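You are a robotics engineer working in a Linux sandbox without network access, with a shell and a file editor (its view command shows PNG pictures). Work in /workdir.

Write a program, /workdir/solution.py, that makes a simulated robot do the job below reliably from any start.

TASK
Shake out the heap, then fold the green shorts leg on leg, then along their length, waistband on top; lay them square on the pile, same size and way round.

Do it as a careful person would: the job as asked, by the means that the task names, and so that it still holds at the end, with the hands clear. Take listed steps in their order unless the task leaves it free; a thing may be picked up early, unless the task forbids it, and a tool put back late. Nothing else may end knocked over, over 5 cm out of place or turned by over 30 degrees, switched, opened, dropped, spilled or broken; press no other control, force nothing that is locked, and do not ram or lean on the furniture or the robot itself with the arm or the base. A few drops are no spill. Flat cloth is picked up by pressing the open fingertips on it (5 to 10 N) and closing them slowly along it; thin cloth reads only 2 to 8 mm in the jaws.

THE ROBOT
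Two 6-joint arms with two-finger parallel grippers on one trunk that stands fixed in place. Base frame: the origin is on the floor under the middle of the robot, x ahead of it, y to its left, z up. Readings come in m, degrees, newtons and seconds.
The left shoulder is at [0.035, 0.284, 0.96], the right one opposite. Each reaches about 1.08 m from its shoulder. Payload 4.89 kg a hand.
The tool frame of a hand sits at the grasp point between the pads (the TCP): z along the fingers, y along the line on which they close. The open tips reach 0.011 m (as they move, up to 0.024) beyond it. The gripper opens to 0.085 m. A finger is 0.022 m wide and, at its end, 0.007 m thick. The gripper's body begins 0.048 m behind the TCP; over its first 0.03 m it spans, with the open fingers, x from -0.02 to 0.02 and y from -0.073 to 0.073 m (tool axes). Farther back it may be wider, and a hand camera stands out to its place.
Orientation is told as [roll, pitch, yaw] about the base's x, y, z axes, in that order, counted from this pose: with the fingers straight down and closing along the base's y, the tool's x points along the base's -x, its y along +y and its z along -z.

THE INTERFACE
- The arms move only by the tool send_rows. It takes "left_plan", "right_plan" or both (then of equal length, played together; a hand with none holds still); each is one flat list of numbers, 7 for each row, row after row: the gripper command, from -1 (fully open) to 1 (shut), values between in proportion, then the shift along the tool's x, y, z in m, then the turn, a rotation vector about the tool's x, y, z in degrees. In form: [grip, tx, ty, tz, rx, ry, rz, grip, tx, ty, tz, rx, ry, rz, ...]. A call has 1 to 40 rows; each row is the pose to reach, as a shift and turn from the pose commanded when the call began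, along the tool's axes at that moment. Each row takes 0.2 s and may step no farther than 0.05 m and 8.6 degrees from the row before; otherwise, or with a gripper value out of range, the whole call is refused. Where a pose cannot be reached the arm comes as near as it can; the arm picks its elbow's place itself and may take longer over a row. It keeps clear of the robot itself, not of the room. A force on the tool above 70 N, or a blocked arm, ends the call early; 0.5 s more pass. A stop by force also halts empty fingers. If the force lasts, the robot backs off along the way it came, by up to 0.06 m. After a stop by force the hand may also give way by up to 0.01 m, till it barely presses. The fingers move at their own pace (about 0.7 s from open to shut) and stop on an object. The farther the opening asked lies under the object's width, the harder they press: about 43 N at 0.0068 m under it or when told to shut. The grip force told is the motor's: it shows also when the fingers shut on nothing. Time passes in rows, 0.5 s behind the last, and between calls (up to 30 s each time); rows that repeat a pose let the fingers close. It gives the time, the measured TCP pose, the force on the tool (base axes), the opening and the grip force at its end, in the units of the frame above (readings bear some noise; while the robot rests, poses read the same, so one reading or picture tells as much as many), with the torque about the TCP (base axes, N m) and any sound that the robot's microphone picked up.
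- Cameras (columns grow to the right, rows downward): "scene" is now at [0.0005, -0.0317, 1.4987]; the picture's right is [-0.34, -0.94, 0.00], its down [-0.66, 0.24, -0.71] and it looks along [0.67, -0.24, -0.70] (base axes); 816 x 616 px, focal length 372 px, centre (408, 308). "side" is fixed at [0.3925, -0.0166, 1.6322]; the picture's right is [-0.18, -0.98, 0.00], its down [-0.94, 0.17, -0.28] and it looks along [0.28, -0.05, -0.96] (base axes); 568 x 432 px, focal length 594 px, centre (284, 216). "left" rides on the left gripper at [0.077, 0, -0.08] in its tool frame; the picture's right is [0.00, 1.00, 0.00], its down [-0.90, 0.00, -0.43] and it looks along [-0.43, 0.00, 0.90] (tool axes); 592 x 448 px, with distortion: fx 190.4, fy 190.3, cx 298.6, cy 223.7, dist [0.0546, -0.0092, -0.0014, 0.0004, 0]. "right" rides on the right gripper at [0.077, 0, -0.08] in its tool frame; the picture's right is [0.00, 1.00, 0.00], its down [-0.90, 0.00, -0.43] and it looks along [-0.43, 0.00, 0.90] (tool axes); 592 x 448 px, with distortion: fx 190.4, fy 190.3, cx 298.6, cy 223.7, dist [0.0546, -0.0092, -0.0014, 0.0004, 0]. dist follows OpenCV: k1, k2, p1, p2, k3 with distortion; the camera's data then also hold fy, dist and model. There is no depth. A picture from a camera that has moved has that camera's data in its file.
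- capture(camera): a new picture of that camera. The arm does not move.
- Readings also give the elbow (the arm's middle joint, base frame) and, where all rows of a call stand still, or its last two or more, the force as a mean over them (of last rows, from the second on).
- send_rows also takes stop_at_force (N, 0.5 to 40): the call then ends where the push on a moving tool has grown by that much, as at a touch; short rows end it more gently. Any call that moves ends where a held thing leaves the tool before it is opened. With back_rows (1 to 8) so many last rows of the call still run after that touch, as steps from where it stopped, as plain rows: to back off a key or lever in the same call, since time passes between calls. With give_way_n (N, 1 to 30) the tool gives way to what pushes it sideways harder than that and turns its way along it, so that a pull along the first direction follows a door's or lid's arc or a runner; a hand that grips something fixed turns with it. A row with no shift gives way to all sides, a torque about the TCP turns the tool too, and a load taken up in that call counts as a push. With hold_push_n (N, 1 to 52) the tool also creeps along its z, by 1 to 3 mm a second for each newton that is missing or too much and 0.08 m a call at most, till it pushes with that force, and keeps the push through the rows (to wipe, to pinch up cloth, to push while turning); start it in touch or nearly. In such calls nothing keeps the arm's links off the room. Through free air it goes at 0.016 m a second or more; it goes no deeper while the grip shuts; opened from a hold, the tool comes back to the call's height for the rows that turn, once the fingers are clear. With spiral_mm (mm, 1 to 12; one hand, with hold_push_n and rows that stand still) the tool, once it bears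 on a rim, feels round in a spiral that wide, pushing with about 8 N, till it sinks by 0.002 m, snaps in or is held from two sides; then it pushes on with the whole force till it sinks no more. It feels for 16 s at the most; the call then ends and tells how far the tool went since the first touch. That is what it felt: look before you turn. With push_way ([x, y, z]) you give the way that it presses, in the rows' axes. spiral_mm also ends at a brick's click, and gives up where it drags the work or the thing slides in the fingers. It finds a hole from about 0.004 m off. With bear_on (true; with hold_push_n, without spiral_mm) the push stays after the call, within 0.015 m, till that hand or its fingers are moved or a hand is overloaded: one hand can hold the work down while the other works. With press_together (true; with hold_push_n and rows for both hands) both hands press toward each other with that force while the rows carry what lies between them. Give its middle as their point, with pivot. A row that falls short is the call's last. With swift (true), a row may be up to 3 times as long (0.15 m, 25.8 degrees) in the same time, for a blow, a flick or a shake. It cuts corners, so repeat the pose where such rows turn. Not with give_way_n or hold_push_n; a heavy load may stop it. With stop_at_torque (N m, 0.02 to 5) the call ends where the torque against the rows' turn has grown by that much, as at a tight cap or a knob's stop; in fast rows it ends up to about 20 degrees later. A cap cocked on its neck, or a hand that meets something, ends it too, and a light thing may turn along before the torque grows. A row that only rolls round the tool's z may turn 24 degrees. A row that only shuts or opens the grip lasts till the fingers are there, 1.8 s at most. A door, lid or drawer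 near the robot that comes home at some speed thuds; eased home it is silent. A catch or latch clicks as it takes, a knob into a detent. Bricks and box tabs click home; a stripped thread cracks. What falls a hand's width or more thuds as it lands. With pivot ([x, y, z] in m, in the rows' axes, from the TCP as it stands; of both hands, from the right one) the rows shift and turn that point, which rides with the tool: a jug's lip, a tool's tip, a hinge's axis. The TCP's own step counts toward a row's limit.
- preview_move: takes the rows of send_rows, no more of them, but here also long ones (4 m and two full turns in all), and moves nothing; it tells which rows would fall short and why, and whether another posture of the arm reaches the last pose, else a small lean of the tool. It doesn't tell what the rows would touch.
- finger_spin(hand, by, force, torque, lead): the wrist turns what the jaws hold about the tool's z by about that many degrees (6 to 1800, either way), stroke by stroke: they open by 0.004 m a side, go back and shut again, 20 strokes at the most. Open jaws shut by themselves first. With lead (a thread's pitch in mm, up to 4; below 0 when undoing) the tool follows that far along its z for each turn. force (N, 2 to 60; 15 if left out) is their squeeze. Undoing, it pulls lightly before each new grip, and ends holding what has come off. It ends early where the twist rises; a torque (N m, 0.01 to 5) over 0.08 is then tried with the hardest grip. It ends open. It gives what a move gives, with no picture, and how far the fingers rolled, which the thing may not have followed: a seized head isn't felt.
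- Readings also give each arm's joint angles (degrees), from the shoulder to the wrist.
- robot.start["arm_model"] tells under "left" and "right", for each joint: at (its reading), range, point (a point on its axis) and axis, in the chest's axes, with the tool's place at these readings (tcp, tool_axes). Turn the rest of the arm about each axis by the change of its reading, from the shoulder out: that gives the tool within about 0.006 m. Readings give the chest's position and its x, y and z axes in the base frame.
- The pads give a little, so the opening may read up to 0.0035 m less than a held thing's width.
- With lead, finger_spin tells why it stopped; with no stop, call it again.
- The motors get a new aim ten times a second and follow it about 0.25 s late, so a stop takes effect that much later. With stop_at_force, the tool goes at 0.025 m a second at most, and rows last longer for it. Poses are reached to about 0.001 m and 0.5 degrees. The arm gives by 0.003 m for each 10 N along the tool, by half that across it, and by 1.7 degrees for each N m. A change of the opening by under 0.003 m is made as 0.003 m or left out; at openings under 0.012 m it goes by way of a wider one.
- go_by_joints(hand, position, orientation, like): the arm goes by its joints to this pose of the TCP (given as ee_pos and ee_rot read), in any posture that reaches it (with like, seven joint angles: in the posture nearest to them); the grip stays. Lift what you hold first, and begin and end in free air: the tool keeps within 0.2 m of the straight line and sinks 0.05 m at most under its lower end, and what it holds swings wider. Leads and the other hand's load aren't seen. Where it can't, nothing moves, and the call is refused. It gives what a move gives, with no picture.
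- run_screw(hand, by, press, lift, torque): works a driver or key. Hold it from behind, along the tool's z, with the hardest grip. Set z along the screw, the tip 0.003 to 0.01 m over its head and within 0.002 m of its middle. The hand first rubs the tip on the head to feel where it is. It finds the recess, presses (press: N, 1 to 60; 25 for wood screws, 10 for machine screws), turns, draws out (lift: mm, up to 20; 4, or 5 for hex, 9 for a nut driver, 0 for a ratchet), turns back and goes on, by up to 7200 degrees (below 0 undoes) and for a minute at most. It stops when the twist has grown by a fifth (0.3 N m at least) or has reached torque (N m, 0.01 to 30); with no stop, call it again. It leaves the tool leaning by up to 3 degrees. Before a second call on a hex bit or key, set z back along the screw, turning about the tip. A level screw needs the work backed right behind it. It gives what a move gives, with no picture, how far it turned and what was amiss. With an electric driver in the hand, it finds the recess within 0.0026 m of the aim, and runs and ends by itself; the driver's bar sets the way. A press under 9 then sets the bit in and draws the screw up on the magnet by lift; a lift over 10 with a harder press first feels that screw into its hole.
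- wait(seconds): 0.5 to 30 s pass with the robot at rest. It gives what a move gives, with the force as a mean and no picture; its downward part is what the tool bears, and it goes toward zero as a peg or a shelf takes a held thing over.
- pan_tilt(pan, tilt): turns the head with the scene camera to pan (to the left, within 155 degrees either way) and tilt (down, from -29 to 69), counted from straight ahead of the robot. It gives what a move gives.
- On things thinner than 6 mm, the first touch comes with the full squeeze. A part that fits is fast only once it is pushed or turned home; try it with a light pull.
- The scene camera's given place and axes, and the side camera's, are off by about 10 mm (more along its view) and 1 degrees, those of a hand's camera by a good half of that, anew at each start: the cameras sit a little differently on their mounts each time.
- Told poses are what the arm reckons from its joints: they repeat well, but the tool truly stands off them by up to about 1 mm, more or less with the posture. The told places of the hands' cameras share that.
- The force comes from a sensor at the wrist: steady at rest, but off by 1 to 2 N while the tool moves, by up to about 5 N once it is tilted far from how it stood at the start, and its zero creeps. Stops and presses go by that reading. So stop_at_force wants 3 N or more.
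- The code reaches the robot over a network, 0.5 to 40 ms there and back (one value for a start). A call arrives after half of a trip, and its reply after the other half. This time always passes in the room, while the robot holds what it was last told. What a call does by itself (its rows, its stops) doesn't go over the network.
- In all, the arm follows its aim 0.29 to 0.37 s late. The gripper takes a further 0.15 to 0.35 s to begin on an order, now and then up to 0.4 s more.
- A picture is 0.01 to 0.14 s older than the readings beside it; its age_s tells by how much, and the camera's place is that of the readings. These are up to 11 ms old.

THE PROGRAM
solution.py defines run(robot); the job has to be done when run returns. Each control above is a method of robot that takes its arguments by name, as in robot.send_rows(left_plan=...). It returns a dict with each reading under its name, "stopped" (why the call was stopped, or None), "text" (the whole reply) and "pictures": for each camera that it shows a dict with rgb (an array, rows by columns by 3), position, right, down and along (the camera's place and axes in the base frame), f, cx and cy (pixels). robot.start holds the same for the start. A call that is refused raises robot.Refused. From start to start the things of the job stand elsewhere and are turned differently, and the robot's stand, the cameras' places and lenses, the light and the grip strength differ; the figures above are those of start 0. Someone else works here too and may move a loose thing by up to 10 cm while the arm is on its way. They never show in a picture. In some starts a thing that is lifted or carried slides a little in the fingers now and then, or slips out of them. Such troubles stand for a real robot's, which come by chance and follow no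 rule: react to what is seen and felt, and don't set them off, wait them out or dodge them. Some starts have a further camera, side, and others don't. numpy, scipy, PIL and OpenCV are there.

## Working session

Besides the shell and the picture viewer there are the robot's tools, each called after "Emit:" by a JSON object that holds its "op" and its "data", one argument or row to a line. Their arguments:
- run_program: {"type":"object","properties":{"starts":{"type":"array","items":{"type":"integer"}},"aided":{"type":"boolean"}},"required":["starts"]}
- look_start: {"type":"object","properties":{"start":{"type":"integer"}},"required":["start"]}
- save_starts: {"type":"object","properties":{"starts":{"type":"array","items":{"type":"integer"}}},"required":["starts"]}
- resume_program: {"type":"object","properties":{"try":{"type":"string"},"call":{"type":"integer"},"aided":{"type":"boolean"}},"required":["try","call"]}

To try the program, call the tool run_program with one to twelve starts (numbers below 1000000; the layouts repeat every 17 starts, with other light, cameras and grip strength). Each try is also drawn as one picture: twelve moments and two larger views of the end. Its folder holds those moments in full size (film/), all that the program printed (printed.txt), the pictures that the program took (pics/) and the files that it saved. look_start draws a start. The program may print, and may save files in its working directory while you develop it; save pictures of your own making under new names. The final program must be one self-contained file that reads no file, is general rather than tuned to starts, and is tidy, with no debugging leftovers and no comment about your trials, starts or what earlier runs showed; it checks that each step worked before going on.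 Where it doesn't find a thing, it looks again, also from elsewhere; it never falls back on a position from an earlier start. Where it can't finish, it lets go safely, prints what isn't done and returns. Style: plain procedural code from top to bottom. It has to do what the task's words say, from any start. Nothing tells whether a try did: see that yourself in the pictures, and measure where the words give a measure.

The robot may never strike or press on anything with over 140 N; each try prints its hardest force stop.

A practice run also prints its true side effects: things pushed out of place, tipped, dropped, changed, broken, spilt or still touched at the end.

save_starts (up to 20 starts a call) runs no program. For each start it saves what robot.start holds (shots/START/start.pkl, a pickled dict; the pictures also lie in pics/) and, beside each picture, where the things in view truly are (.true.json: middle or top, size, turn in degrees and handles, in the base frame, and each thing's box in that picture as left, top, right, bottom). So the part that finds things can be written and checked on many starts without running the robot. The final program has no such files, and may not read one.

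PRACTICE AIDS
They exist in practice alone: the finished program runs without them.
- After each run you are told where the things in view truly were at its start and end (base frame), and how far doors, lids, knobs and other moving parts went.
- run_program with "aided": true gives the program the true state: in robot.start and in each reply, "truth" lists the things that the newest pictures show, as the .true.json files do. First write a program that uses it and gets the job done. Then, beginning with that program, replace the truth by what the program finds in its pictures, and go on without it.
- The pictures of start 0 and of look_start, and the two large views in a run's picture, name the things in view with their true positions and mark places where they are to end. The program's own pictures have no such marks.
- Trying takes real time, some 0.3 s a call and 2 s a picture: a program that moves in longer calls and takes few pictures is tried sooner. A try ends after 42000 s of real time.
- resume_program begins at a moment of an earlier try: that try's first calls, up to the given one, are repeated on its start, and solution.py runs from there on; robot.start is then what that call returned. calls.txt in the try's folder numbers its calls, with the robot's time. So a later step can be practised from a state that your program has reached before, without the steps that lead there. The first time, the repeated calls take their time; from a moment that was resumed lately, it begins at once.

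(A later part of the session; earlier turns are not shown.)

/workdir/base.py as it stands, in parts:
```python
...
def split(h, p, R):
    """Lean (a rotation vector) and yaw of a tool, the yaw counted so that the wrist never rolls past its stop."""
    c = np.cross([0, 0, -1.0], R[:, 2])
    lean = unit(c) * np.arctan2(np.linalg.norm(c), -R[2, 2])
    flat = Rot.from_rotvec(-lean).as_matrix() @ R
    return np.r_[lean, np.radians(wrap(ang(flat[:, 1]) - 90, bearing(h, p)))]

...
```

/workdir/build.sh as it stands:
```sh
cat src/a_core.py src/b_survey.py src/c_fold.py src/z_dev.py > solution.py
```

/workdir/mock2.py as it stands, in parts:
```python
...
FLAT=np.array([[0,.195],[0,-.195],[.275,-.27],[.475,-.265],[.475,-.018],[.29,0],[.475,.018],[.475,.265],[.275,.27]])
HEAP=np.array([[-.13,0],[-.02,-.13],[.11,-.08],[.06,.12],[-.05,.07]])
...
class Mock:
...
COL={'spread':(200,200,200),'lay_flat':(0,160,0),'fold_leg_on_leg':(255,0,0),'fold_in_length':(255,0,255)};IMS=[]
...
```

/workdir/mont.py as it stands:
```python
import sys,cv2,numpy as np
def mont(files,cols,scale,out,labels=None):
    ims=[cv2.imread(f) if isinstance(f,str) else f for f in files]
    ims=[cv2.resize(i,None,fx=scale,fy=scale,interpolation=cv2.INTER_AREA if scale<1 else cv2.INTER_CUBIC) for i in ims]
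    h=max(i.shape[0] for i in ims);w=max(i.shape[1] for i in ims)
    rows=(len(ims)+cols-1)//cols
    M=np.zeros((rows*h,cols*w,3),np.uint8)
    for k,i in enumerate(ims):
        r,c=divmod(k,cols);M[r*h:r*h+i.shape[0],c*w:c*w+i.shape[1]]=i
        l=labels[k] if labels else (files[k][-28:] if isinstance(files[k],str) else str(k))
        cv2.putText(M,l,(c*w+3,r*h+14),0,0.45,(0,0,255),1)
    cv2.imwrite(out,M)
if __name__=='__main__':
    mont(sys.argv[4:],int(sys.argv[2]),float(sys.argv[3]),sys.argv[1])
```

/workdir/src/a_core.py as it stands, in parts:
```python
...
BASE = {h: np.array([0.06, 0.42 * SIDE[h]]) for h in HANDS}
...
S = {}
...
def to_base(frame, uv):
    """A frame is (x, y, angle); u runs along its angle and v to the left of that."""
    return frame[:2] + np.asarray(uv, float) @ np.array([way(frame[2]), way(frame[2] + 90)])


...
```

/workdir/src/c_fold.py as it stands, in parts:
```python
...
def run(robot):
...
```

```bash
cd /workdir && cat src/c_fold.py
```

```text
# ---------------------------------------------------------------- handling cloth

def pinch_pose(h, xy, closing, yaw_near, opening, thickness=0.004, tilt=0.0, lean=(0, 0)):
    """Open fingertips just over cloth at xy, to close along the given angle.

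    With tilt, the finger ahead in that direction stands higher than the other.
    """
    yaw = wrap(closing - 90, yaw_near, 180)
    pose = reachable(h, xy, 0.02, yaw, np.add(lean, tilt * way(closing)), way(yaw), 30)
    R = axes(pose)
    height = thickness + 0.011 * abs(R[2, 0]) + (opening / 2 + 0.007) * abs(R[2, 1])
    pose[:3] = np.r_[xy, S["table"] + height] - R[:, 2] * tip_length(opening)
    return pose


def pinch(poses, opening):
    """Presses the open fingertips on the cloth and closes them slowly; wider again where they catch nothing."""
    go(with_other({h: moved(h, pose, [0, 0, 0.1]) for h, pose in poses.items()}), opening={h: opening for h in poses})
    empty = list(poses)
    for gap in (opening, opening + 0.012, min(opening + 0.024, OPEN)):
        go({h: poses[h] + [0, 0, 0.02, 0, 0, 0] for h in empty}, {h: poses[h] for h in empty}, opening={h: gap for h in empty})
        log("at")  #dev
        play({h: [(pose_of(h), row) for row in (gap, gap, gap, gap / 2, 0)] for h in empty}, hold_push_n=7)
        log("pinched")  #dev
        empty = [h for h in poses if width(h) < 0.0008]
        if not empty:
            S["holding"] |= set(poses)
            return
        go(shifted(empty, [0, 0, 0.02]), opening={h: gap for h in empty})
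    release({h: [0, 0, 0.02] for h in poses})
    raise Trouble("the fingers catch no cloth")


def release(back, opening=0.035):
    """Opens a little and draws the hands out of the cloth, by hand along the given shift, then upward."""
    set_jaws(list(back), opening)
    out = {h: moved(h, pose_of(h), shift) for h, shift in back.items()}
    go(out, {h: moved(h, pose, [0, 0, 0.13]) for h, pose in out.items()})
    log("released")  #dev


def shake(hands, depth, times):
    low, high = shifted(hands, [0, 0, -depth]), shifted(hands, [0, 0, 0])
    play({h: [(pose[h], 0) for pose in (low, low, high, high) * times] for h in hands}, swift=True)
    log("shaken")  #dev


def between_hands():
    return pose_of("left")[:3] - pose_of("right")[:3]


def stretch(longest, step):
    """Parts the hands step by step till the cloth between them is just taut; returns their distance."""
    def pull():
        return np.subtract(S["reading"]["right_force"], S["reading"]["left_force"]) @ unit(between_hands()) / 2

    slack = min(pull(), 2.0)
    while pull() - slack < 2.5 and np.linalg.norm(between_hands()) < longest:
        go({h: pose_of(h) + np.r_[step / 2 * SIDE[h] * unit(between_hands()), 0, 0, 0] for h in HANDS})
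    log("stretched %.3f %.1f" % (np.linalg.norm(between_hands()), pull() - slack))  #dev
    return np.linalg.norm(between_hands()) - 0.001 * max(pull() - slack, 0) - step / 3


def pair(frame, u, span, height, yaw=90, lean=15):
    """Both hands side by side across a frame; the fingers point a little along it, and inward when they are close."""
    inward = np.clip((0.29 - span) / 0.007, 0, 22)
    return {h: reachable(h, to_base(frame, [u, SIDE[h] * span / 2]), height, frame[2] - yaw * SIDE[h],
                         lean * way(frame[2]) + inward * way(frame[2] - 90 * SIDE[h])) for h in HANDS}


def held_frame():
    """The frame between the two hands, with the left one on its left, and their distance."""
    line = between_hands()[:2]
    return np.r_[pose_of("left")[:2] - line / 2, heading(line) - 90], np.linalg.norm(line)


def turning(start, end):
    """Frames from start to end, at most 30 degrees apart."""
    end = np.r_[end[:2], wrap(end[2], start[2])]
    return np.linspace(start, end, int(abs(end[2] - start[2]) // 30) + 2)[1:]


def let_go():
    """Puts down whatever is still held, over the free table, and clears the hands."""
    if len(S["holding"]) == 2:
        set_jaws(["right"], 0.05)
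    idle = [h for h in HANDS if h not in S["holding"]]
    set_jaws(idle, 0.05)
    go({h: reachable(h, pose_of(h)[:2] + [0, 0.05 * SIDE[h]], max(pose_of(h)[2] - S["table"], 0.2), pose_of(h)[3]) for h in idle},
       {h: parked(h) for h in idle})
    for h in list(S["holding"]):
        yaw = pose_of(h)[3]
        go({h: reachable(h, S["work"] - [0, 0.1 * SIDE[h]], max(pose_of(h)[2] - S["table"], 0.4), yaw)},
           {h: reachable(h, S["work"] + [0, 0.12 * SIDE[h]], 0.12, yaw)})
        release({h: [0, 0, 0.05]}, OPEN)
        S["shorts"] = S["work"]


# ---------------------------------------------------------------- shaking out

def shorts_in(picture, xy, half=0.55, step=0.0025):
    """The outline of the shorts in a picture, or None."""
    rings = [ring for ring in outlines(without_pile(picture), xy, S["table"] + 0.006, half, step)
             if edge_distance(ring.mean(0)) > -0.03]
    return rings[0] if rings else None


def see_shorts(distance=0.6, yaw=0.0):
    """A picture of the shorts on the table and their outline."""
    for xy in (S["shorts"], S["work"], S["work"] + [-0.15, -0.15], S["work"] + [0.1, 0.3]):
        for _ in range(2):
            picture = look(xy, distance, yaw)
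            ring = shorts_in(picture, xy)
            if ring is None or area(ring) < 0.015:
                break
            S["shorts"] = (ring.max(0) + ring.min(0)) / 2
            if np.linalg.norm(S["shorts"] - xy) < 0.09:
                return picture, ring
            xy = S["shorts"]
        else:
            return picture, ring
    raise Trouble("the shorts are not seen")


def take_tip(ring, score, h=None, ahead=None):
    """Pinches the tip of an outline that has the best score among those that lie free and within reach."""
    reach = np.min([np.linalg.norm(ring - BASE[hand], axis=1) for hand in ([h] if h else HANDS)], 0)
    score = score - 3 * np.maximum(0.01 - free_distance(ring), 0) - 3 * np.maximum(reach - 0.93, 0)
    index = np.argmax(score - 3 * np.maximum(0.1 - wall_distance(ring), 0))
    tip = ring[index]
    inward = unit(ring[np.arange(index - 14, index + 15) % len(ring)].mean(0) - tip)
    h = h or nearer_hand(tip)
    across = heading(inward) if ahead is None else ahead + np.clip(wrap(heading(inward) - ahead), -40, 40)
    S["tips"].append(tip)
    pinch({h: pinch_pose(h, tip + 0.03 * inward, across + 90, bearing(h, tip) if ahead is None else ahead, 0.05, 0.006)}, 0.05)
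    return h


def hanging_length(h):
    """About how far the cloth hangs down from a hand, as the head sees it."""
    picture = without_pile(take("scene"))
    hand = pose_of(h)[:3]
    ahead = unit(hand[:2] - picture["position"][:2])
    side, drop = np.meshgrid(np.arange(-0.2, 0.2, 0.005), np.arange(0, 0.8, 0.005))
    plane = np.concatenate([hand[:2] + side[..., None] * [-ahead[1], ahead[0]], hand[2] - drop[..., None]], -1)
    pixels = project(picture, plane).astype(np.float32)
    mask = (cv2.remap(picture["green"], pixels[..., 0], pixels[..., 1], cv2.INTER_LINEAR) > 0.5).astype(np.uint8)
    count, labels = cv2.connectedComponents(cv2.morphologyEx(mask, cv2.MORPH_CLOSE, np.ones((7, 3), np.uint8)))
    sizes = np.bincount(labels[drop < 0.4], minlength=count + 1)[1:]
    if sizes.max() < 60:
        raise Trouble("no cloth is seen hanging from the %s hand" % h)
    return float(np.clip(drop[labels == 1 + np.argmax(sizes)].max(), 0.3, 0.68))


def take_lowest_point(h):
    """Shakes the shorts from one hand, trails their lowest point on the table and takes it with the other."""
    other, away = OTHER[h], 90 * SIDE[h]
    frame = best_place([(-0.1, 0, 0.03), (0.03, 0.1, 0.03), (0.03, -0.1, 0.03), (0.3, 0, 0)],
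                       [(other, -0.05, 0, 0.9), (h, -0.03, 0, 0.9), (h, 0.35, 0, 0.9)], away + np.arange(-30, 31, 15), away)
    yaw, top = -50 * SIDE[h], to_base(frame, [-0.03, 0])
    go({h: reachable(h, (pose_of(h)[:2] + top) / 2, 0.35, (pose_of(h)[3] + yaw) / 2), other: parked(other)},
       {h: reachable(h, top, 0.78, yaw)}, opening={other: OPEN})
    shake([h], 0.1, 2)
    length = hanging_length(h)
    log("hang %.3f" % length)  #dev
    go({h: reachable(h, top, length, yaw)},
       {h: reachable(h, to_base(frame, [0.34, 0]), max(length - 0.25, 0.1), yaw, -20 * way(frame[2])),
        other: reachable(other, to_base(frame, [0.04, 0]), 0.27, frame[2])})
    for _ in range(3):
        ring = shorts_in(take(other), to_base(frame, [0.1, 0]), 0.35)
        height = pose_of(h)[2] - S["table"]
        if ring is not None and (height < 0.13 or to_frame(frame, ring)[:, 0].min() < to_frame(frame, pose_of(h)[:2])[0] - 0.2):
            return take_tip(ring, -to_frame(frame, ring)[:, 0], other, frame[2])
        go({h: moved(h, pose_of(h), np.r_[0.07 * way(frame[2]), -min(0.12, height - 0.08)])})
    raise Trouble("the trailing end is not seen")


def spread():
    """Shakes the shorts between the hands and lays them down, their lowest part toward the robot."""
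    span = min(np.linalg.norm(between_hands()) + 0.01, 0.5)
    spots = [(u, side * v, 0.0) for u, v in ((0.04, 0.19), (0.2, 0.23), (0.42, 0.2)) for side in (1, -1)]
    hands = [(h, u, SIDE[h] * 0.23, 1.03) for h in HANDS for u in (0, 0.43)]
    frame = best_place(spots, hands, np.arange(-45, 46, 5))
    go(pair(frame, 0.12, span, 0.56, 55))
    shake(HANDS, 0.08, 1)
    take("scene")  #dev
    go(pair(frame, 0, span, 0.46, 55), pair(frame, 0.33, span, 0.22, 55), pair(frame, 0.43, span - 0.02, 0.09, 55))
    log("spread")  #dev
    S["shorts"] = to_base(frame, [0.25, 0])
    return frame


def find_waist(picture, ring):
    """The waistband's edge from its left corner to its right one, or None.

    It is straight, has its seam as a thin dark line beside it and the body of the shorts behind it.
    """
    ahead, behind = np.roll(ring, -6, 0) - ring, ring - np.roll(ring, 6, 0)
    bend = wrap(heading(ahead.T) - heading(behind.T))
    inward = way(heading((ahead + behind).T) + 90).T
    depths = BAND + np.arange(-0.018, 0.0221, 0.002)
    light = sample(picture, "light", ring[:, None] + inward[:, None] * depths[:, None], S["table"] + 0.005)
    light = sum(np.roll(light, k, 0) for k in range(-2, 3)) / 5
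    dip = (np.minimum(light[:, :-6], light[:, 6:]) - light[:, 3:-3]).max(1)
    seam = np.clip((dip - 0.005) / 0.012, 0, 1)
    corners = np.nonzero((bend > 35) & (bend >= np.max([np.roll(bend, k) for k in range(-5, 6)], 0)))[0]
    best, waist = 0.4, None
    for first in corners:
        for last in corners:
            index = np.arange(first, last + 1 + len(ring) * (last < first)) % len(ring)
            edge = ring[index]
            chord = np.linalg.norm(edge[0] - edge[-1])
            if not 0.31 < chord < 0.42 or len(index) > chord / 0.004 * 1.2:
                continue
            frame = waist_frame(edge)
            crook = np.abs(to_frame(frame, edge)[:, 0]).max()
            body = to_base(frame, np.stack(np.meshgrid(np.arange(0.03, 0.12, 0.01), np.linspace(-0.45, 0.45, 20) * chord), -1))
            filled = sample(picture, "green", body, S["table"] + 0.005).mean()
            score = seam[index[6:-6]].mean() - 2 * abs(chord - 0.375) - 25 * max(crook - 0.035, 0) - 3 * (1 - filled)
            log("edge %.2f seam %.2f chord %.3f crook %.3f filled %.2f" % (score, seam[index[6:-6]].mean(), chord, crook, filled))  #dev
            if score > best:
                best, waist = score, edge
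    dev_waist(waist, best)  #dev
    return waist


def waist_frame(edge):
    """The frame between the corners of the waistband; u runs toward the legs."""
    return np.r_[(edge[0] + edge[-1]) / 2, heading(edge[0] - edge[-1]) - 90]


def see_waist(frame):
    """Looks closely where the waistband should lie; returns its edge, or None."""
    xy = to_base(frame, [0.03, 0])
    picture = look(xy, 0.33, frame[2])
    ring = shorts_in(picture, xy, 0.35, 0.002)
    return None if ring is None else find_waist(picture, ring)


def open_up():
    """Shakes out the heap and changes the hold from corner to corner until the waistband lies open; returns its edge.

    Held by both hems, the shorts lay their waistband down. Held otherwise, they lay down a corner, which is taken next.
    """
    ring = see_shorts()[1]
    log("see heap")  #dev
    tried = sum(np.linalg.norm(ring - tip, axis=1) < 0.04 for tip in S["tips"])
    h = take_tip(ring, np.linalg.norm(ring - ring.mean(0), axis=1) - 0.2 * tried)
    for _ in range(3):
        h = take_lowest_point(h)
        if np.linalg.norm(between_hands()) > 0.41:
            break
        set_jaws([OTHER[h]], OPEN)
    else:
        raise Trouble("the shorts stay bunched")
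    for _ in range(4):
        frame = spread()
        ring = shorts_in(take("scene"), S["shorts"])
        uv = np.array([[0.1, 0]]) if ring is None else to_frame(frame, ring)
        low = uv[uv[:, 0] < uv[:, 0].min() + 0.1].mean(0)
        h = "left" if low[1] > 0 else "right"
        release({h: np.r_[0.03 * way(frame[2] + 90 * SIDE[h]), 0.04]}, OPEN)
        xy = to_base(frame, [low[0], low[1] / 2])
        picture = look(xy, 0.36, frame[2], h)
        ring = shorts_in(picture, xy, 0.4, 0.002)
        log("see spread")  #dev
        if ring is None:
            raise Trouble("the spread shorts are not seen")
        edge = find_waist(picture, ring)
        if edge is not None:
            release({OTHER[h]: [0, 0, 0.04]}, OPEN)
            return edge
        take_tip(ring, -to_frame(frame, ring)[:, 0], h, frame[2])
    raise Trouble("the waistband does not show")


def corner_spots(edge, along, inward):
    """By hand: a spot near that corner of the waistband, and the angle from the edge into the cloth there."""
    spots = {}
    for h, points in zip(HANDS, (edge, edge[::-1])):
        angle = heading(points[16] - points[3]) + 90 * SIDE[h]
        spots[h] = points[round(along / 0.004)] + inward * way(angle), angle
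    return spots


def free_corners(edge):
    """If a corner of the waistband lies on the pile or at the table's edge, draws the shorts aside by the other."""
    for _ in range(3):
        spots = corner_spots(edge, 0.024, 0.024)
        room = {h: free_distance(xy) for h, (xy, _) in spots.items()}
        h = max(HANDS, key=room.get)
        if room[OTHER[h]] > 0.014:
            return edge
        frame = waist_frame(edge)
        shift = (0.06 - room[OTHER[h]]) * unit(way(frame[2] + 90 * SIDE[h]) + unit(S["work"] - spots[OTHER[h]][0]))
        pinch({h: pinch_pose(h, *spots[h], frame[2] - 90 * SIDE[h], 0.045)}, 0.045)
        go({h: moved(h, pose_of(h), [0, 0, 0.01])}, {h: moved(h, pose_of(h), np.r_[shift, 0.01])}, step=0.03)
        release({h: [0, 0, 0.02]})
        log("drawn aside")  #dev
        edge = see_waist(frame + np.r_[shift, 0])
        if edge is None:
            break
    raise Trouble("the waistband's corners do not lie free")


def lay_flat(edge):
    """Takes the waistband by both corners, shakes the shorts and lays them out, the legs away from the robot."""
    edge = free_corners(edge)
    start = waist_frame(edge)
    pinch({h: pinch_pose(h, *spot, start[2] - 90 * SIDE[h], 0.045) for h, spot in corner_spots(edge, 0.024, 0.026).items()}, 0.045)
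    spots = [(u, side * v, margin) for u, v, margin in ((0, 0.2, 0.03), (0.27, 0.27, -0.03), (0.47, 0.27, -0.03)) for side in (1, -1)]
    frame = best_place(spots, [(h, u, SIDE[h] * 0.17, 1.03) for h in HANDS for u in (0, 0.53)], np.arange(-45, 46, 5))
    start, span = held_frame()
    marks = turning(start, np.r_[to_base(frame, [0.3, 0]), frame[2]])
    go(shifted(HANDS, [0, 0, 0.04]), *[pair(mark, 0, span, 0.2 + 0.42 * (k + 1) / len(marks)) for k, mark in enumerate(marks)])
    span = stretch(2 * WAIST - 0.03, 0.01)
    go(pair(frame, 0.3, span, 0.62))
    shake(HANDS, 0.12, 2)
    take("scene")  #dev
    go(pair(frame, 0.53, span, 0.48), pair(frame, 0.24, span, 0.25, lean=25), pair(frame, 0.06, span, 0.07, lean=40),
       pair(frame, 0.01, span, 0.028, lean=40))
    release({h: np.r_[-0.035 * way(frame[2]), 0.02] for h in HANDS})
    S["shorts"] = to_base(frame, [LENGTH / 2, 0])
    return frame


def shake_out():
    """Leaves the shorts spread flat, and returns the edge of their waistband."""
    edge = open_up()
    for _ in range(3):
        frame = lay_flat(edge)
        ring = see_shorts(0.6, frame[2])[1]
        log("see flat %.3f" % area(ring))  #dev
        edge = see_waist(frame)
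        if edge is None:
            break
        if area(ring) > 0.185:
            return edge
    raise Trouble("the shorts do not lie flat")


# ---------------------------------------------------------------- folding

def crossings(points, axis, value):
    """Where an outline crosses the line on which one coordinate has this value: the other one, sorted."""
    side = points[:, axis] > value
    found = np.sort(points[side != np.roll(side, 1), 1 - axis])
    if not len(found):
        raise Trouble("the shorts do not lie as expected")
    return found


def fold_leg_on_leg(edge):
    """Turns the left half over onto the right one, by its corner of the waistband."""
    edge = free_corners(edge)
    frame = waist_frame(edge)
    start = corner_spots(edge, 0.032, 0.02)["left"][0]
    end = corner_spots(edge, 0.044, 0.02)["right"][0]
    h = min(HANDS, key=lambda h: max(abs(np.linalg.norm(xy - BASE[h]) - 0.65) for xy in (start, end)))
    pinch({h: pinch_pose(h, start, frame[2] + 90, frame[2], 0.05)}, 0.05)
    yaw = pose_of(h)[3]
    go(*[{h: reachable(h, start + share * (end - start), height, yaw, roll * way(frame[2] + 90))}
         for share, height, roll in ((0.08, 0.08, 0), (0.3, 0.16, 0), (0.6, 0.17, 10), (0.9, 0.09, 25), (1, 0.05, 35), (1, 0.03, 35))],
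       step=0.035)
    release({h: np.r_[0.03 * way(frame[2] - 90), 0.025]})
    xy = to_base(frame, [0.08, -WAIST / 2])
    ring = shorts_in(look(xy, 0.33, frame[2]), xy, 0.35, 0.002)
    if ring is None:
        raise Trouble("the folded waistband is not seen")
    uv = to_frame(frame, ring)
    tops = [crossings(uv, 1, v)[0] for v in (-0.15, -0.05)]
    frame = np.r_[to_base(frame, [np.mean(tops), -0.1]), frame[2] - np.degrees(np.arctan2(tops[1] - tops[0], 0.1))]
    sides = crossings(to_frame(frame, ring), 0, 0.02)[[0, -1]]
    log("see half %s" % sides.round(3))  #dev
    take("scene")  #dev
    if not WAIST - 0.03 < np.ptp(sides) < WAIST + 0.04:
        raise Trouble("the halves of the waistband do not lie on each other")
    return np.r_[to_base(frame, [0, sides.mean()]), frame[2]], np.ptp(sides)


def pinch_across(frame, span, inset, opening, thickness, tilt=0.0):
    """Pinches with both hands, side by side, the edge that runs across a frame."""
    poses = pair(frame, 0, span, 0.02, lean=0)
    pinch({h: pinch_pose(h, to_base(frame, [inset, SIDE[h] * span / 2]), frame[2], poses[h][3], opening, thickness, tilt, poses[h][4:])
           for h in HANDS}, opening)


def fold_in_length(band, breadth):
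    """Lets the legs hang against each other from the waistband, lays them down and the waistband over them."""
    inset, opening, tilt = {"m": (0.03, 0.05, 0), "o": (0.022, 0.05, 0), "e": (0.016, 0.055, 5)}[S["variant"][0]]  #dev
    slant = np.radians(8) * ("t" in S["variant"])  #dev
    span = breadth - 0.056
    pinch_across(band, span, inset, opening, 0.004 if tilt else 0.008, tilt)
    here, S["pile"] = S["pile"], pile_in_reach()
    spots = [(u, v, 0.0) for u in (0, 0.14, 0.28) for v in (0.1, -0.21)]
    hands = [(h, u, 0, 0.93) for h in HANDS for u in (-0.16, 0.28)]
    frame = best_place(spots, hands, np.arange(-45, 46, 5), S["pile"][2] / 2)
    S["pile"] = here

    def hanging(height):
        """The hold is slanted so that the wide legs hang under it."""
        poses = pair(np.r_[to_base(frame, [0, -LENGTH * slant]), frame[2]], 0.28, span, height, lean=0)
        return {h: poses[h] + [0, 0, SIDE[h] * span / 2 * slant, 0, 0, 0] for h in HANDS}

    go(pair(band, 0.03, span, 0.08, lean=0), pair(band, 0.15, span, 0.3, lean=0), hanging(0.62))
    shake(HANDS, 0.1, 2)
    take("scene"), log("hung")  #dev
    go(hanging(0.49), pair(frame, -0.16, span, 0.165, lean=20), step=0.04)
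    take("scene"), log("legs laid")  #dev
    end = SIZE[0] - inset
    go(*[pair(frame, u, span, height, lean=lean) for u, height, lean in
         ((-0.06, 0.22, 10), (0.05, 0.22, 0), (0.17, 0.14, -15), (end - 0.01, 0.06, -30), (end, 0.04, -35))], step=0.035)
    release({h: np.r_[0.035 * way(frame[2]), 0.025] for h in HANDS})
    return np.r_[to_base(frame, [0, WAIST / 2]), frame[2]]


def see_pack(frame):
    """The frame of the folded shorts and their outline in it."""
    S["shorts"] = to_base(frame, MIDDLE)
    ring = see_shorts(0.42, frame[2])[1]
    frame, error = match(ring, PACK, [frame[2]])
    uv = to_frame(frame, ring)
    log("see pack error %.4f size %s" % (error, np.ptp(uv, axis=0).round(3)))  #dev
    take("scene")  #dev
    if error > 0.03:
        raise Trouble("the shorts are not folded neatly")
    return frame, uv


# ---------------------------------------------------------------- stacking

def pile_in_reach():
    """The nearest place for the pile at which the right hand reaches over its far corner."""
    for distance in np.arange(0, 0.25, 0.01):
        for angle in (-120, -110, -100, -90):
            frame = S["pile"] + np.r_[distance * way(S["pile"][2] + angle), 0]
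            board = to_base(frame, MIDDLE + BOARD * [[-1, -1], [-1, 1]])
            if np.linalg.norm(to_base(frame, [SIZE[0] + 0.01, -0.255]) - BASE["right"]) < 1.04 \
                    and (distance == 0 or edge_distance(board).min() > 0):
                return frame
    raise Trouble("the pile is out of reach")


def slide_pile(aim, within, height=PILE_HEIGHT):
    """Pushes the board at its edge with shut fingers until the pile's middle is at aim."""
    h = "left"
    for _ in range(3):
        middle = to_base(S["pile"], MIDDLE)
        if np.linalg.norm(aim - middle) < within:
            return
        push = unit(to_frame(S["pile"], aim) - MIDDLE)
        axis = np.argmax(np.abs(push) / BOARD)
        facing = S["pile"][2] + heading(np.eye(2)[axis] * push)
        touch = to_base(S["pile"], MIDDLE - push * (BOARD[axis] + 0.008) / abs(push[axis]))
        poses = []
        for xy in (touch - 0.03 * unit(aim - middle), touch + aim - middle):
            pose = reachable(h, xy, 0.027, facing, 4 * way(facing), way(facing + 90), 30)
            pose[:3] = np.r_[xy, S["table"] + 0.004] - axes(pose)[:, 2] * tip_length(0)
            poses.append(pose)
        go(with_other({h: moved(h, poses[0], [0, 0, 0.14])}), opening={h: 0})
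        go({h: poses[0] + [0, 0, 0.02, 0, 0, 0]}, {h: poses[0]})
        log("at")  #dev
        go({h: poses[1]}, step=0.02)
        log("pushed %s" % (aim - middle).round(3))  #dev
        back = poses[1] - np.r_[0.03 * way(facing), 0, 0, 0, 0]
        go({h: back}, {h: moved(h, back, [0, 0, 0.15])})
        S["pile"] = S["pile"] + np.r_[aim - middle, 0]
        look_at_pile(height)
    if np.linalg.norm(aim - to_base(S["pile"], MIDDLE)) > within:
        raise Trouble("the pile does not slide")


def stack(frame, uv):
    """Lifts the pack by both ends of its second fold and lays it on the pile."""
    tops = [crossings(uv, 1, v)[0] for v in (-0.23, -0.06)]
    sides = crossings(uv, 0, np.mean(tops) + 0.03)[[0, -1]]
    fold = np.r_[to_base(frame, [np.mean(tops), sides.mean()]), frame[2] - np.degrees(np.arctan2(tops[1] - tops[0], 0.17))]
    inset, opening, thickness, tilt = {"p": (0.035, 0.055, 0.014, 0), "s": (0.02, 0.06, 0.002, 12)}[S["variant"][1]]  #dev
    span = np.ptp(sides) - 0.05
    pinch_across(fold, span, inset, opening, thickness, tilt)
    go(pair(fold, 0.08, span, 0.14), pair(fold, 0.2, span, 0.35, lean=0), step=0.035)
    span = stretch(HIP - 0.045, 0.006)
    take("scene"), take("left"), log("pack up")  #dev
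    pile = np.r_[to_base(S["pile"], [0, -HIP / 2 - 0.005]), S["pile"][2]]
    go(pair(pile, 0.27, span, PILE_HEIGHT + 0.32, lean=0), step=0.035)
    take("scene"), take("left"), log("over pile")  #dev
    go(*[pair(pile, u, span, PILE_HEIGHT + height, lean=lean) for u, height, lean in
         ((0.295, 0.28, 15), (0.15, 0.15, 25), (0.04, 0.06, 40), (0.015, 0.032, 45))], step=0.03)
    log("on pile")  #dev
    release({h: np.r_[-0.04 * way(pile[2]), 0.02] for h in HANDS}, 0.045)


# ---------------------------------------------------------------- the job

def fold_and_stack():
    band, breadth = fold_leg_on_leg(shake_out())
    frame, uv = see_pack(fold_in_length(band, breadth))
    look_at_pile()
    home = to_base(S["pile"], MIDDLE)
    slide_pile(to_base(pile_in_reach(), MIDDLE), 0.015)
    stack(frame, uv)
    look_at_pile(PILE_HEIGHT + 0.01)
    take("scene"), log("see stacked")  #dev
    slide_pile(home, 0.02, PILE_HEIGHT + 0.01)
    log("end")  #dev


def run(robot):
    S.update(robot=robot, reading=robot.start, holding=set(), wood={}, tips=[], opening={h: OPEN for h in HANDS})
    dev_begin()  #dev
    try:
        survey()
        for _ in range(S["rounds"]):
            try:
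                fold_and_stack()
                return
            except Trouble as trouble:
                log("trouble %s" % trouble)  #dev
                if S["reading"]["time"] > 170: raise  #dev
                let_go()
        raise Trouble("too many tries")
    except Trouble as trouble:
        print("Not done:", trouble)
```

```bash
cd /workdir && cat src/z_dev.py && cat mock2.py && cat pl.py sn.py
```

```text
#dev-begin
LAYOUTS = [(0.713, -0.07), (0.767, 0.003), (0.792, -0.047), (0.692, -0.054), (0.499, -0.086), (0.671, -0.013), (0.702, 0.03), (0.694, 0.039), (0.709, -0.038), (0.68, -0.016), (0.449, -0.303), (0.51, -0.073), (0.569, -0.062), (0.573, 0.204), (0.802, 0.126), (0.523, 0.044), (0.781, 0.09)]
VARIANTS = {0: "mpt", 1: "ost", 2: "ept", 3: "ms", 4: "op", 5: "es", 7: "mst", 10: "opt", 12: "est", 13: "mp", 14: "os", 16: "ep"}


def truth(name="hiking"):
    for t in S["reading"].get("truth") or []:
        if name in t["name"]:
            S["truth", name] = t
            break
    return S.get(("truth", name))


def dev_begin():
    S["t0"], S["n"], S["log"], S["rounds"], S["variant"] = time.time(), 0, open("log.txt", "w"), 3, "ost"
    if truth():
        k = int(np.argmin(np.linalg.norm(np.array(LAYOUTS) - truth()["centre"][:2], axis=1)))
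        S["variant"] = VARIANTS.get(k, "ost")
        log("layout %d variant %s" % (k, S["variant"]))


def log(tag):
    r = S["reading"]
    S["tag"] = re.sub(r"\W+", "", tag.split()[0])
    print("[%s] real %.0f t %.1f" % (tag, time.time() - S["t0"], r["time"]), *["| %s %s f %s w %.4f" % (h[0], pose_of(h).round(3).tolist(), r[h + "_force"], width(h)) for h in HANDS], file=S["log"], flush=True)
    t = truth()
    if t:
        print("    H", t["own_corners"][:2], "W", t["own_corners"][2:], "neck", t["neck"], "open", t["lies_open"], "top", t["top_z"], "corners", t["corners"], file=S["log"], flush=True)


def keep(picture, camera):
    S["n"] += 1
    with open("snap_%02d_%s_%s.pkl" % (S["n"], camera, S.get("tag")), "wb") as f:
        pickle.dump({**picture, "truth": truth(), "S": {k: S.get(k) for k in ("table", "pile", "edges", "wood", "angle", "shorts", "work")}, "reading": {k: v for k, v in S["reading"].items() if k not in ("pictures", "truth")}}, f)
    print("    snap", S["n"], camera, file=S["log"], flush=True)


def dev_waist(edge, best):
    t = truth()
    if edge is None:
        log("no waist")
    elif t:
        W = np.array(t["own_corners"])[2:, :2]
        log("waist %.2f error %s" % (best, np.linalg.norm(edge[[0, -1], None] - W, axis=2).min(1).round(3)))
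#dev-end
"""Kinematic stand-in with drawn pictures: checks crashes, row limits, reach, arm gap."""
import sys,copy,pickle,glob,importlib,io,os,collections
import numpy as np,cv2
from scipy.spatial.transform import Rotation as Rot
sys.path.insert(0,'/workdir')
import solution as so
from solution import S,to_base,way
RUN={0:'006_start0',1:'006_start1',2:'006_start2',3:'006_start3',4:'006_start4',5:'006_start5',6:'006_start6',7:'006_start7',8:'006_start8',9:'006_start9',10:'007_start27',11:'006_start11',12:'007_start29',13:'007_start30',14:'007_start31',15:'006_start15',16:'007_start33'}
FLAT=np.array([[0,.195],[0,-.195],[.275,-.27],[.475,-.265],[.475,-.018],[.29,0],[.475,.018],[.475,.265],[.275,.27]])
HEAP=np.array([[-.13,0],[-.02,-.13],[.11,-.08],[.06,.12],[-.05,.07]])
u,v=np.meshgrid(np.arange(592),np.arange(448))
RAYS=cv2.undistortPoints(np.stack([u,v],-1).reshape(-1,1,2).astype(np.float32),np.array([[190.4,0,298.6],[0,190.3,223.7],[0,0,1]]),np.array([0.0546,-0.0092,-0.0014,0.0004,0])).reshape(448,592,2)
class Mock:
    class Refused(Exception): pass
    def __init__(s,i):
        s.start=pickle.load(open(f'/workdir/shots/{i}/start.pkl','rb'))
        s.r=copy.deepcopy(s.start); s.r['pictures']={};s.calls=0;s.stage='survey';s.bad=collections.defaultdict(float)
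        s.real=[pickle.load(open(glob.glob(f'/workdir/runs/{RUN[i]}/snap_0%d_*'%k)[0],'rb')) for k in (1,2,3)]
        s.shape=None;s.seam=None
    def send_rows(s,left_plan=None,right_plan=None,swift=False,**kw):
        s.calls+=1;s.r['stopped']=None
        for h,pl in (('left',left_plan),('right',right_plan)):
            if pl is None: continue
            a=np.reshape(pl,(-1,7));assert 1<=len(a)<=40
            p0=np.array(s.r[h+'_ee_pos']);R0=Rot.from_euler('xyz',s.r[h+'_ee_rot'],degrees=True).as_matrix()@so.DOWN;lp,lR=p0,R0
            for row in a:
                assert -1<=row[0]<=1
                p=p0+R0@row[1:4];R=R0@Rot.from_rotvec(row[4:],degrees=True).as_matrix();k=3 if swift else 1
                assert np.linalg.norm(p-lp)<=0.05*k and np.degrees(Rot.from_matrix(lR.T@R).magnitude())<=8.6*k,(s.stage,np.linalg.norm(p-lp))
                lp,lR=p,R
                if 'stop_at_force' in kw and p[2]<.752: p[2]=.751;s.r['stopped']='force'
                s.r[h+'_ee_pos']=list(p.round(4));s.r[h+'_ee_rot']=list(Rot.from_matrix(R@so.DOWN).as_euler('xyz',degrees=True).round(1))
                old=S['reading'];S['reading']=s.r;ps=so.pose_of(h);room=so.posture(h,ps)[0];S['reading']=old
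                if room<-.004 and room<s.bad.get((s.stage,h),(0,))[0]: s.bad[s.stage,h]=(round(float(room),3),ps.round(2).tolist())
                if s.r['stopped']: break
            s.r[h+'_gripper_width']=max((1-row[0])/2*0.085,0.004)
        s.r['time']+=len(a)*0.2+0.5
        return copy.deepcopy(s.r)
    def pan_tilt(s,pan,tilt): return copy.deepcopy(s.r)
    def capture(s,camera):
        if s.real: return {'pictures':{camera:s.real.pop(0)}}
        if camera=='scene': return {'pictures':{camera:s.start['pictures'][camera]}}
        R=Rot.from_euler('xyz',s.r[camera+'_ee_rot'],degrees=True).as_matrix()@so.DOWN
        p=dict(s.start['pictures'][camera]);p.update(position=np.array(s.r[camera+'_ee_pos'])+R@[.077,0,-.08],right=R@[0,1,0],down=R@[-.9026,0,-.4305],along=R@[-.4305,0,.9026])
        d=p['along']+RAYS[...,:1]*p['right']+RAYS[...,1:]*p['down'];d[...,2]=np.minimum(d[...,2],-1e-3)
        im=np.zeros((448,592,3),np.float32)+[200,170,118]
        for poly,z,seam in ((s.shape,.746,s.seam),(to_base(s.pile,so.PACK),.78,None)):
            if poly is None: continue
            xy=p['position'][:2]+d[...,:2]*((z-p['position'][2])/d[...,2:])
            m=np.zeros((2000,2000),np.float32);px=lambda q:((q+[0,1])*1000).round().astype(np.int32)
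            cv2.fillPoly(m,[px(poly)],1);k=np.ones_like(m)
            if seam is not None: cv2.line(k,*map(tuple,px(seam).tolist()),.85,3)
            q=((xy+[0,1])*1000).astype(np.float32)
            a=cv2.remap(m,q[...,0],q[...,1],1)[...,None];im=im*(1-a)+a*np.array([70,115,80])*cv2.remap(k,q[...,0],q[...,1],1)[...,None]
        p['rgb']=im.astype(np.uint8)
        return {'pictures':{camera:p}}
COL={'spread':(200,200,200),'lay_flat':(0,160,0),'fold_leg_on_leg':(255,0,0),'fold_in_length':(255,0,255)};IMS=[]
def trial(i,variant,seed=0,verbose=False):
    importlib.reload(so);global S;S=so.S
    m=Mock(i);rng=np.random.default_rng(seed+100*i);last={};times={};shapes=[]
    def log(t):
        if verbose or t.startswith('trouble'): print('   ',m.stage,t)
    so.log=log;so.keep=lambda *a:None;so.dev_begin=lambda:S.update(rounds=7,variant=variant);so.dev_waist=lambda e,r:e
    so.hanging_length=lambda h:0.6
    ft=so.find_things
    def find_things(*a):
        m.pile,heap=ft(*a);m.shape=heap+HEAP;return m.pile,heap
    so.find_things=find_things
    bp=so.best_place
    def best_place(*a):
        f,c=bp(*a);last['f']=f.copy();last.setdefault('all',[]).append((c,f.copy()))
        if m.stage=='take_lowest_point': m.shape=to_base(f,[[-.03,0],[.1,-.07],[.25,-.05],[.25,.05],[.1,.07]])
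        elif verbose: print('    frame',m.stage,f.round(2))
        return f,c
    so.best_place=best_place
    def wrap(name,after):
        fn=getattr(so,name)
        def w(*a):
            old=m.stage;m.stage=name;t=m.r['time'];r=fn(*a);m.stage=old;times[name]=round(m.r['time']-t)
            if r is not False: after()
            if r is not False and name in COL: shapes.append((COL[name],m.shape))
            return r
        setattr(so,name,w)
    def spread():
        f=np.r_[0,0,rng.uniform(-100,100)];f[:2]=S['shorts']-to_base(f,[.12,0])
        m.shape=to_base(f,[[0,.19],[0,-.19],[.25,-.23],[.33,0],[.25,.23]]);m.seam=to_base(f,[[.034,.2],[.034,-.2]]);last['a']=round(f[2])
    def flat(): f=min(last['all'][-2:],key=lambda q:q[0])[1];m.shape=to_base(f,FLAT);m.seam=to_base(f,[[.034,.2],[.034,-.2]])
    def half(): m.shape=to_base(last['f'],so.HALF);m.seam=None
    def pack():
        f=np.r_[0,0,S['angle']];f[:2]=S['shorts']-to_base(f,[.139,-.158]);m.shape=to_base(f,so.PACK)
    def none(): pass
    for n,a in (('survey',none),('take_lowest_point',none),('spread',spread),('lay_flat',flat),('fold_leg_on_leg',half),('fold_in_length',pack),('stack',none)): wrap(n,a)
    m.stage='look'
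    so.run(m)
    print(i,variant,'waist',last.get('a'),'t',round(m.r['time']),'calls',m.calls,list(times.values()),'half',round(S['angle']))
    for k,b in m.bad.items():
        if b[0]<-.02: print('      ',k,b)
    im=np.full((270,340,3),255,np.uint8);px=lambda q:np.c_[(1.0-q[:,1])*200,(1.35-q[:,0])*200].astype(np.int32)
    for n,o in S['edges']: cv2.polylines(im,[px(np.array([n*o+2*n[::-1]*[1,-1],n*o-2*n[::-1]*[1,-1]]))],False,(0,0,255))
    cv2.fillPoly(im,[px(to_base(S['pile'],so.PACK))],(0,100,0))
    for c,q in shapes: cv2.polylines(im,[px(q)],True,c)
    for h in so.HANDS: cv2.circle(im,tuple(px(so.BASE[h][None])[0].tolist()),200,(150,200,200))
    cv2.putText(im,str(i),(5,15),0,.5,(0,0,0));IMS.append(im)
if __name__=='__main__':
    for i in map(int,sys.argv[1].split(',')):
        for vv in sys.argv[2].split(','): trial(i,vv,int(sys.argv[3]) if len(sys.argv)>3 else 0,len(sys.argv)>4)
    from mont import mont
    mont(IMS,5,1,'tmp/a.png')
import sys,re
# pl.py run starts : one line of events per start
for s in sys.argv[2].split(','):
    out=[];L=open(f'runs/{sys.argv[1]}_start{s}/log.txt').read().split('\n')
    for i,l in enumerate(L):
        m=re.match(r'\[(.*)\] real (\d+) t ([\d.]+).*?w ([\d.-]+).*w ([\d.-]+)',l)
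        if m:
            t=m[1];o=re.search(r'open ([\d.]+)',L[i+1])
            if t in('at','shaken','released') or t.startswith(('survey','touched','edge','gaps')):continue
            if t=='pinched': t='P(%.0f,%.0f)'%(float(m[4])*1e3,float(m[5])*1e3)
            if t.startswith('close'): t=t[:10]
            if t.startswith('see'): t='\n   %s t%.0f #%s %s'%(t,float(m[3]),n,o[1] if o else '')
            out.append(t.replace('the tool','').replace('  ',' ')[:70]);real=m[2]
        elif l.startswith('    snap'): n=l.split()[1]
    print('==',s,'real',real,'; '.join(out))
import sys,glob,pickle,cv2,numpy as np
from mont import mont
# sn.py cols scale run start:n,n,n ...
cols,scale,run=int(sys.argv[1]),float(sys.argv[2]),sys.argv[3]
ims=[];lab=[]
for a in sys.argv[4:]:
    s,ns=a.split(':')
    for n in ns.split(','):
        f=glob.glob(f'runs/{run}_start{s}/snap_{int(n):02d}_*.pkl')[0]
        p=pickle.load(open(f,'rb'));im=p['rgb'][...,::-1].copy()
        if im.shape[1]>700: im=cv2.resize(im,(592,448),interpolation=cv2.INTER_AREA)
        ims.append(im);lab.append(s+' '+f.split('snap_')[1][:-4])
mont(ims,cols,scale,'tmp/a.png',lab)
```

```bash
cd /workdir && sed -i 's/best, waist = 0.4, None/best, waist = 0.8, None/' src/c_fold.py && sh build.sh && python - <<'E'
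s=open('mock2.py').read()
a=s.index("COL={")
s=s[:a]+'''COL={'spread':(200,200,200),'lay_flat':(0,160,0),'fold_leg_on_leg':(255,0,0),'fold_in_length':(255,0,255)};IMS=[]
HALF=np.array([[0,.0975],[0,-.0975],[.275,-.18],[.475,-.2],[.475,.055],[.29,.0975]])
def trial(i,variant,seed=0,verbose=False):
    importlib.reload(so);global S;S=so.S
    m=Mock(i);rng=np.random.default_rng(seed+100*i);last={'n':0};times=collections.Counter();shapes=[];piles=[]
    def log(t):
        if verbose or t.startswith(('trouble','gaps')): print('   ',m.stage,t[:300])
        if t.startswith('pushed'):
            m.pile=m.pile+np.r_[np.array(t[8:-1].split(),float),0];piles.append(m.pile.copy())
    so.log=log;so.keep=lambda *a:None;so.dev_begin=lambda:S.update(rounds=1,variant=variant);so.dev_waist=lambda e,r:e
    so.hanging_length=lambda h:0.6
    ft=so.find_things
    def find_things(*a):
        m.pile,heap=ft(*a);m.shape=heap+HEAP;return m.pile,heap
    so.find_things=find_things
    bp=so.best_place
    def best_place(*a):
        f=bp(*a);last['f']=f.copy()
        if m.stage=='take_lowest_point': m.shape=to_base(f,[[-.03,0],[.1,-.07],[.25,-.05],[.25,.05],[.1,.07]]);m.seam=None
        elif verbose: print('    frame',m.stage,f.round(2))
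        return f
    so.best_place=best_place
    def wrap(name,after):
        fn=getattr(so,name)
        def w(*a):
            old=m.stage;m.stage=name;t=m.r['time'];r=fn(*a);m.stage=old;times[name]+=round(m.r['time']-t)
            after(r)
            if name in COL: shapes.append((COL[name],m.shape))
            return r
        setattr(so,name,w)
    def spread(f):
        last['n']+=1
        if last['n']==1:
            side=rng.choice([-1,1]);m.shape=to_base(f,[[0,side*.15],[.12,side*.24],[.4,side*.2],[.4,-side*.2],[.2,-side*.15]]);m.seam=None;return
        f=np.r_[to_base(f,[rng.uniform(0,.1),rng.uniform(-.03,.03)]),f[2]+rng.uniform(-12,12)]
        m.shape=to_base(f,[[0,.19],[0,-.19],[.25,-.23],[.33,0],[.25,.23]]);m.seam=to_base(f,[[.034,.2],[.034,-.2]])
    def flat(f): m.shape=to_base(f,FLAT);m.seam=to_base(f,[[.034,.2],[.034,-.2]]);last['flat']=f
    def pack(f): m.shape=to_base(f,so.PACK);m.seam=None
    rel=so.release
    def release(*a):
        if m.stage=='fold_leg_on_leg': f=last['flat'];m.shape=to_base(np.r_[to_base(f,[0,-.0975]),f[2]],HALF);m.seam=None
        if m.stage=='stack': m.shape=None
        return rel(*a)
    so.release=release
    def none(r): pass
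    for n,a in (('survey',none),('open_up',none),('take_lowest_point',none),('spread',spread),('lay_flat',flat),('fold_leg_on_leg',none),('fold_in_length',pack),('slide_pile',none),('stack',none)): wrap(n,a)
    m.stage='look'
    so.run(m)
    print(i,variant,'t',round(m.r['time']),'calls',m.calls,list(times.values()))
    for k,b in m.bad.items():
        if b[0]<-.015: print('      ',k,b)
    im=np.full((270,340,3),255,np.uint8);px=lambda q:np.c_[(1.0-q[:,1])*200,(1.35-q[:,0])*200].astype(np.int32)
    for n,o in S['edges']: cv2.polylines(im,[px(np.array([n*o+2*n[::-1]*[1,-1],n*o-2*n[::-1]*[1,-1]]))],False,(0,0,255))
    cv2.fillPoly(im,[px(to_base(S['pile'],so.PACK))],(0,100,0))
    for p in piles[:1]: cv2.polylines(im,[px(to_base(p,so.PACK))],True,(0,200,255))
    for c,q in shapes: cv2.polylines(im,[px(q)],True,c)
    for h in so.HANDS: cv2.circle(im,tuple(px(so.BASE[h][None])[0].tolist()),200,(150,200,200))
    cv2.putText(im,str(i),(5,15),0,.5,(0,0,0));IMS.append(im)
if __name__=='__main__':
    for i in map(int,sys.argv[1].split(',')):
        for vv in sys.argv[2].split(','): trial(i,vv,int(sys.argv[3]) if len(sys.argv)>3 else 0,len(sys.argv)>4)
    from mont import mont
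    mont(IMS,5,1,'tmp/a.png')
'''
s=s.replace("""        if camera=='scene': return {'pictures':{camera:s.start['pictures'][camera]}}
        R=Rot.from_euler('xyz',s.r[camera+'_ee_rot'],degrees=True).as_matrix()@so.DOWN
        p=dict(s.start['pictures'][camera]);p.update(position=np.array(s.r[camera+'_ee_pos'])+R@[.077,0,-.08],right=R@[0,1,0],down=R@[-.9026,0,-.4305],along=R@[-.4305,0,.9026])
""","""        if camera=='scene':
            p=dict(s.start['pictures']['left']);p.update(position=np.array([0,0,1.5]),right=np.array([0,-1.,0]),down=np.array([-.707,0,-.707]),along=np.array([.707,0,-.707]))
        else:
            R=Rot.from_euler('xyz',s.r[camera+'_ee_rot'],degrees=True).as_matrix()@so.DOWN
            p=dict(s.start['pictures'][camera]);p.update(position=np.array(s.r[camera+'_ee_pos'])+R@[.077,0,-.08],right=R@[0,1,0],down=R@[-.9026,0,-.4305],along=R@[-.4305,0,.9026])
""")
open('mock2.py','w').write(s)
E
time python mock2.py 0,1,2,3,4,5,6,7,8,9,10,11,12,13,14,15,16 ost
```

```text
0 ost t 174 calls 85 [10, 14, 16, 54, 21, 13, 22, 22, 18]
1 ost t 170 calls 84 [10, 14, 16, 54, 21, 11, 22, 22, 16]
2 ost t 168 calls 84 [10, 14, 16, 54, 21, 11, 22, 20, 17]
3 ost t 173 calls 84 [11, 14, 16, 54, 21, 14, 22, 20, 17]
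4 ost t 155 calls 75 [10, 14, 16, 54, 22, 13, 22, 0, 19]
5 ost t 172 calls 84 [10, 14, 16, 54, 21, 13, 22, 22, 17]
    fold_in_length trouble the pile is out of reach
Not done: too many tries
6 ost t 117 calls 63 [10, 14, 16, 54, 21, 11]
7 ost t 174 calls 85 [10, 14, 16, 53, 21, 13, 22, 23, 17]
8 ost t 173 calls 85 [10, 14, 16, 54, 22, 13, 22, 22, 17]
9 ost t 173 calls 85 [11, 14, 16, 54, 22, 13, 22, 20, 17]
10 ost t 164 calls 75 [13, 13, 19, 55, 24, 11, 26, 0, 17]
       ('lay_flat', 'left') (-0.08, [0.36, 0.8, 0.78, -104.91, 60.42, 22.06])
       ('look', 'left') (-0.094, [0.37, 0.77, 0.96, -94.15, 42.82, 0.97])
       ('look', 'right') (-0.03, [0.38, -0.24, 1.02, 75.39, 24.08, 7.48])
    stack gaps [ 0.18  0.17  0.16  0.14  0.13  0.12  0.1   0.09  0.07  0.05  0.03  0.01
 -0.01 -0.02 -0.03 -0.02  0.    0.03] {'left': array([   0.46085877,    0.66324276,    0.83400218, -106.07385162,
         33.30785431,   11.21453507]), 'right': array([ 0.39227655,  0.42522644,  0.83400218, 73.92614838, 4
    stack trouble the arms would meet
Not done: too many tries
11 ost t 155 calls 77 [10, 14, 16, 54, 21, 13, 22, 0]
12 ost t 173 calls 84 [11, 14, 16, 55, 21, 11, 22, 22, 17]
       ('slide_pile', 'left') (-0.118, [1.18, 0.46, 0.77, -119.3, 26.16, -14.68])
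13 ost t 174 calls 84 [10, 14, 16, 54, 21, 11, 22, 22, 18]
    fold_leg_on_leg trouble the waistband's corners do not lie free
Not done: too many tries
14 ost t 103 calls 56 [10, 14, 16, 53, 20]
       ('lay_flat', 'left') (-0.019, [1.1, 0.25, 1.22, -94.99, 79.89, -4.28])
       ('lay_flat', 'right') (-0.024, [1.07, -0.1, 1.22, 84.98, 76.17, 12.54])
15 ost t 177 calls 85 [10, 14, 16, 54, 21, 15, 22, 25, 17]
    fold_leg_on_leg trouble the waistband's corners do not lie free
Not done: too many tries
16 ost t 103 calls 56 [10, 14, 16, 53, 21]
       ('lay_flat', 'left') (-0.021, [1.1, 0.24, 1.22, -95.06, 79.85, -4.93])
       ('lay_flat', 'right') (-0.021, [1.07, -0.12, 1.22, 85.06, 76.34, 11.97])
real	2m30.314s
user	1m42.504s
sys	0m9.463s
```

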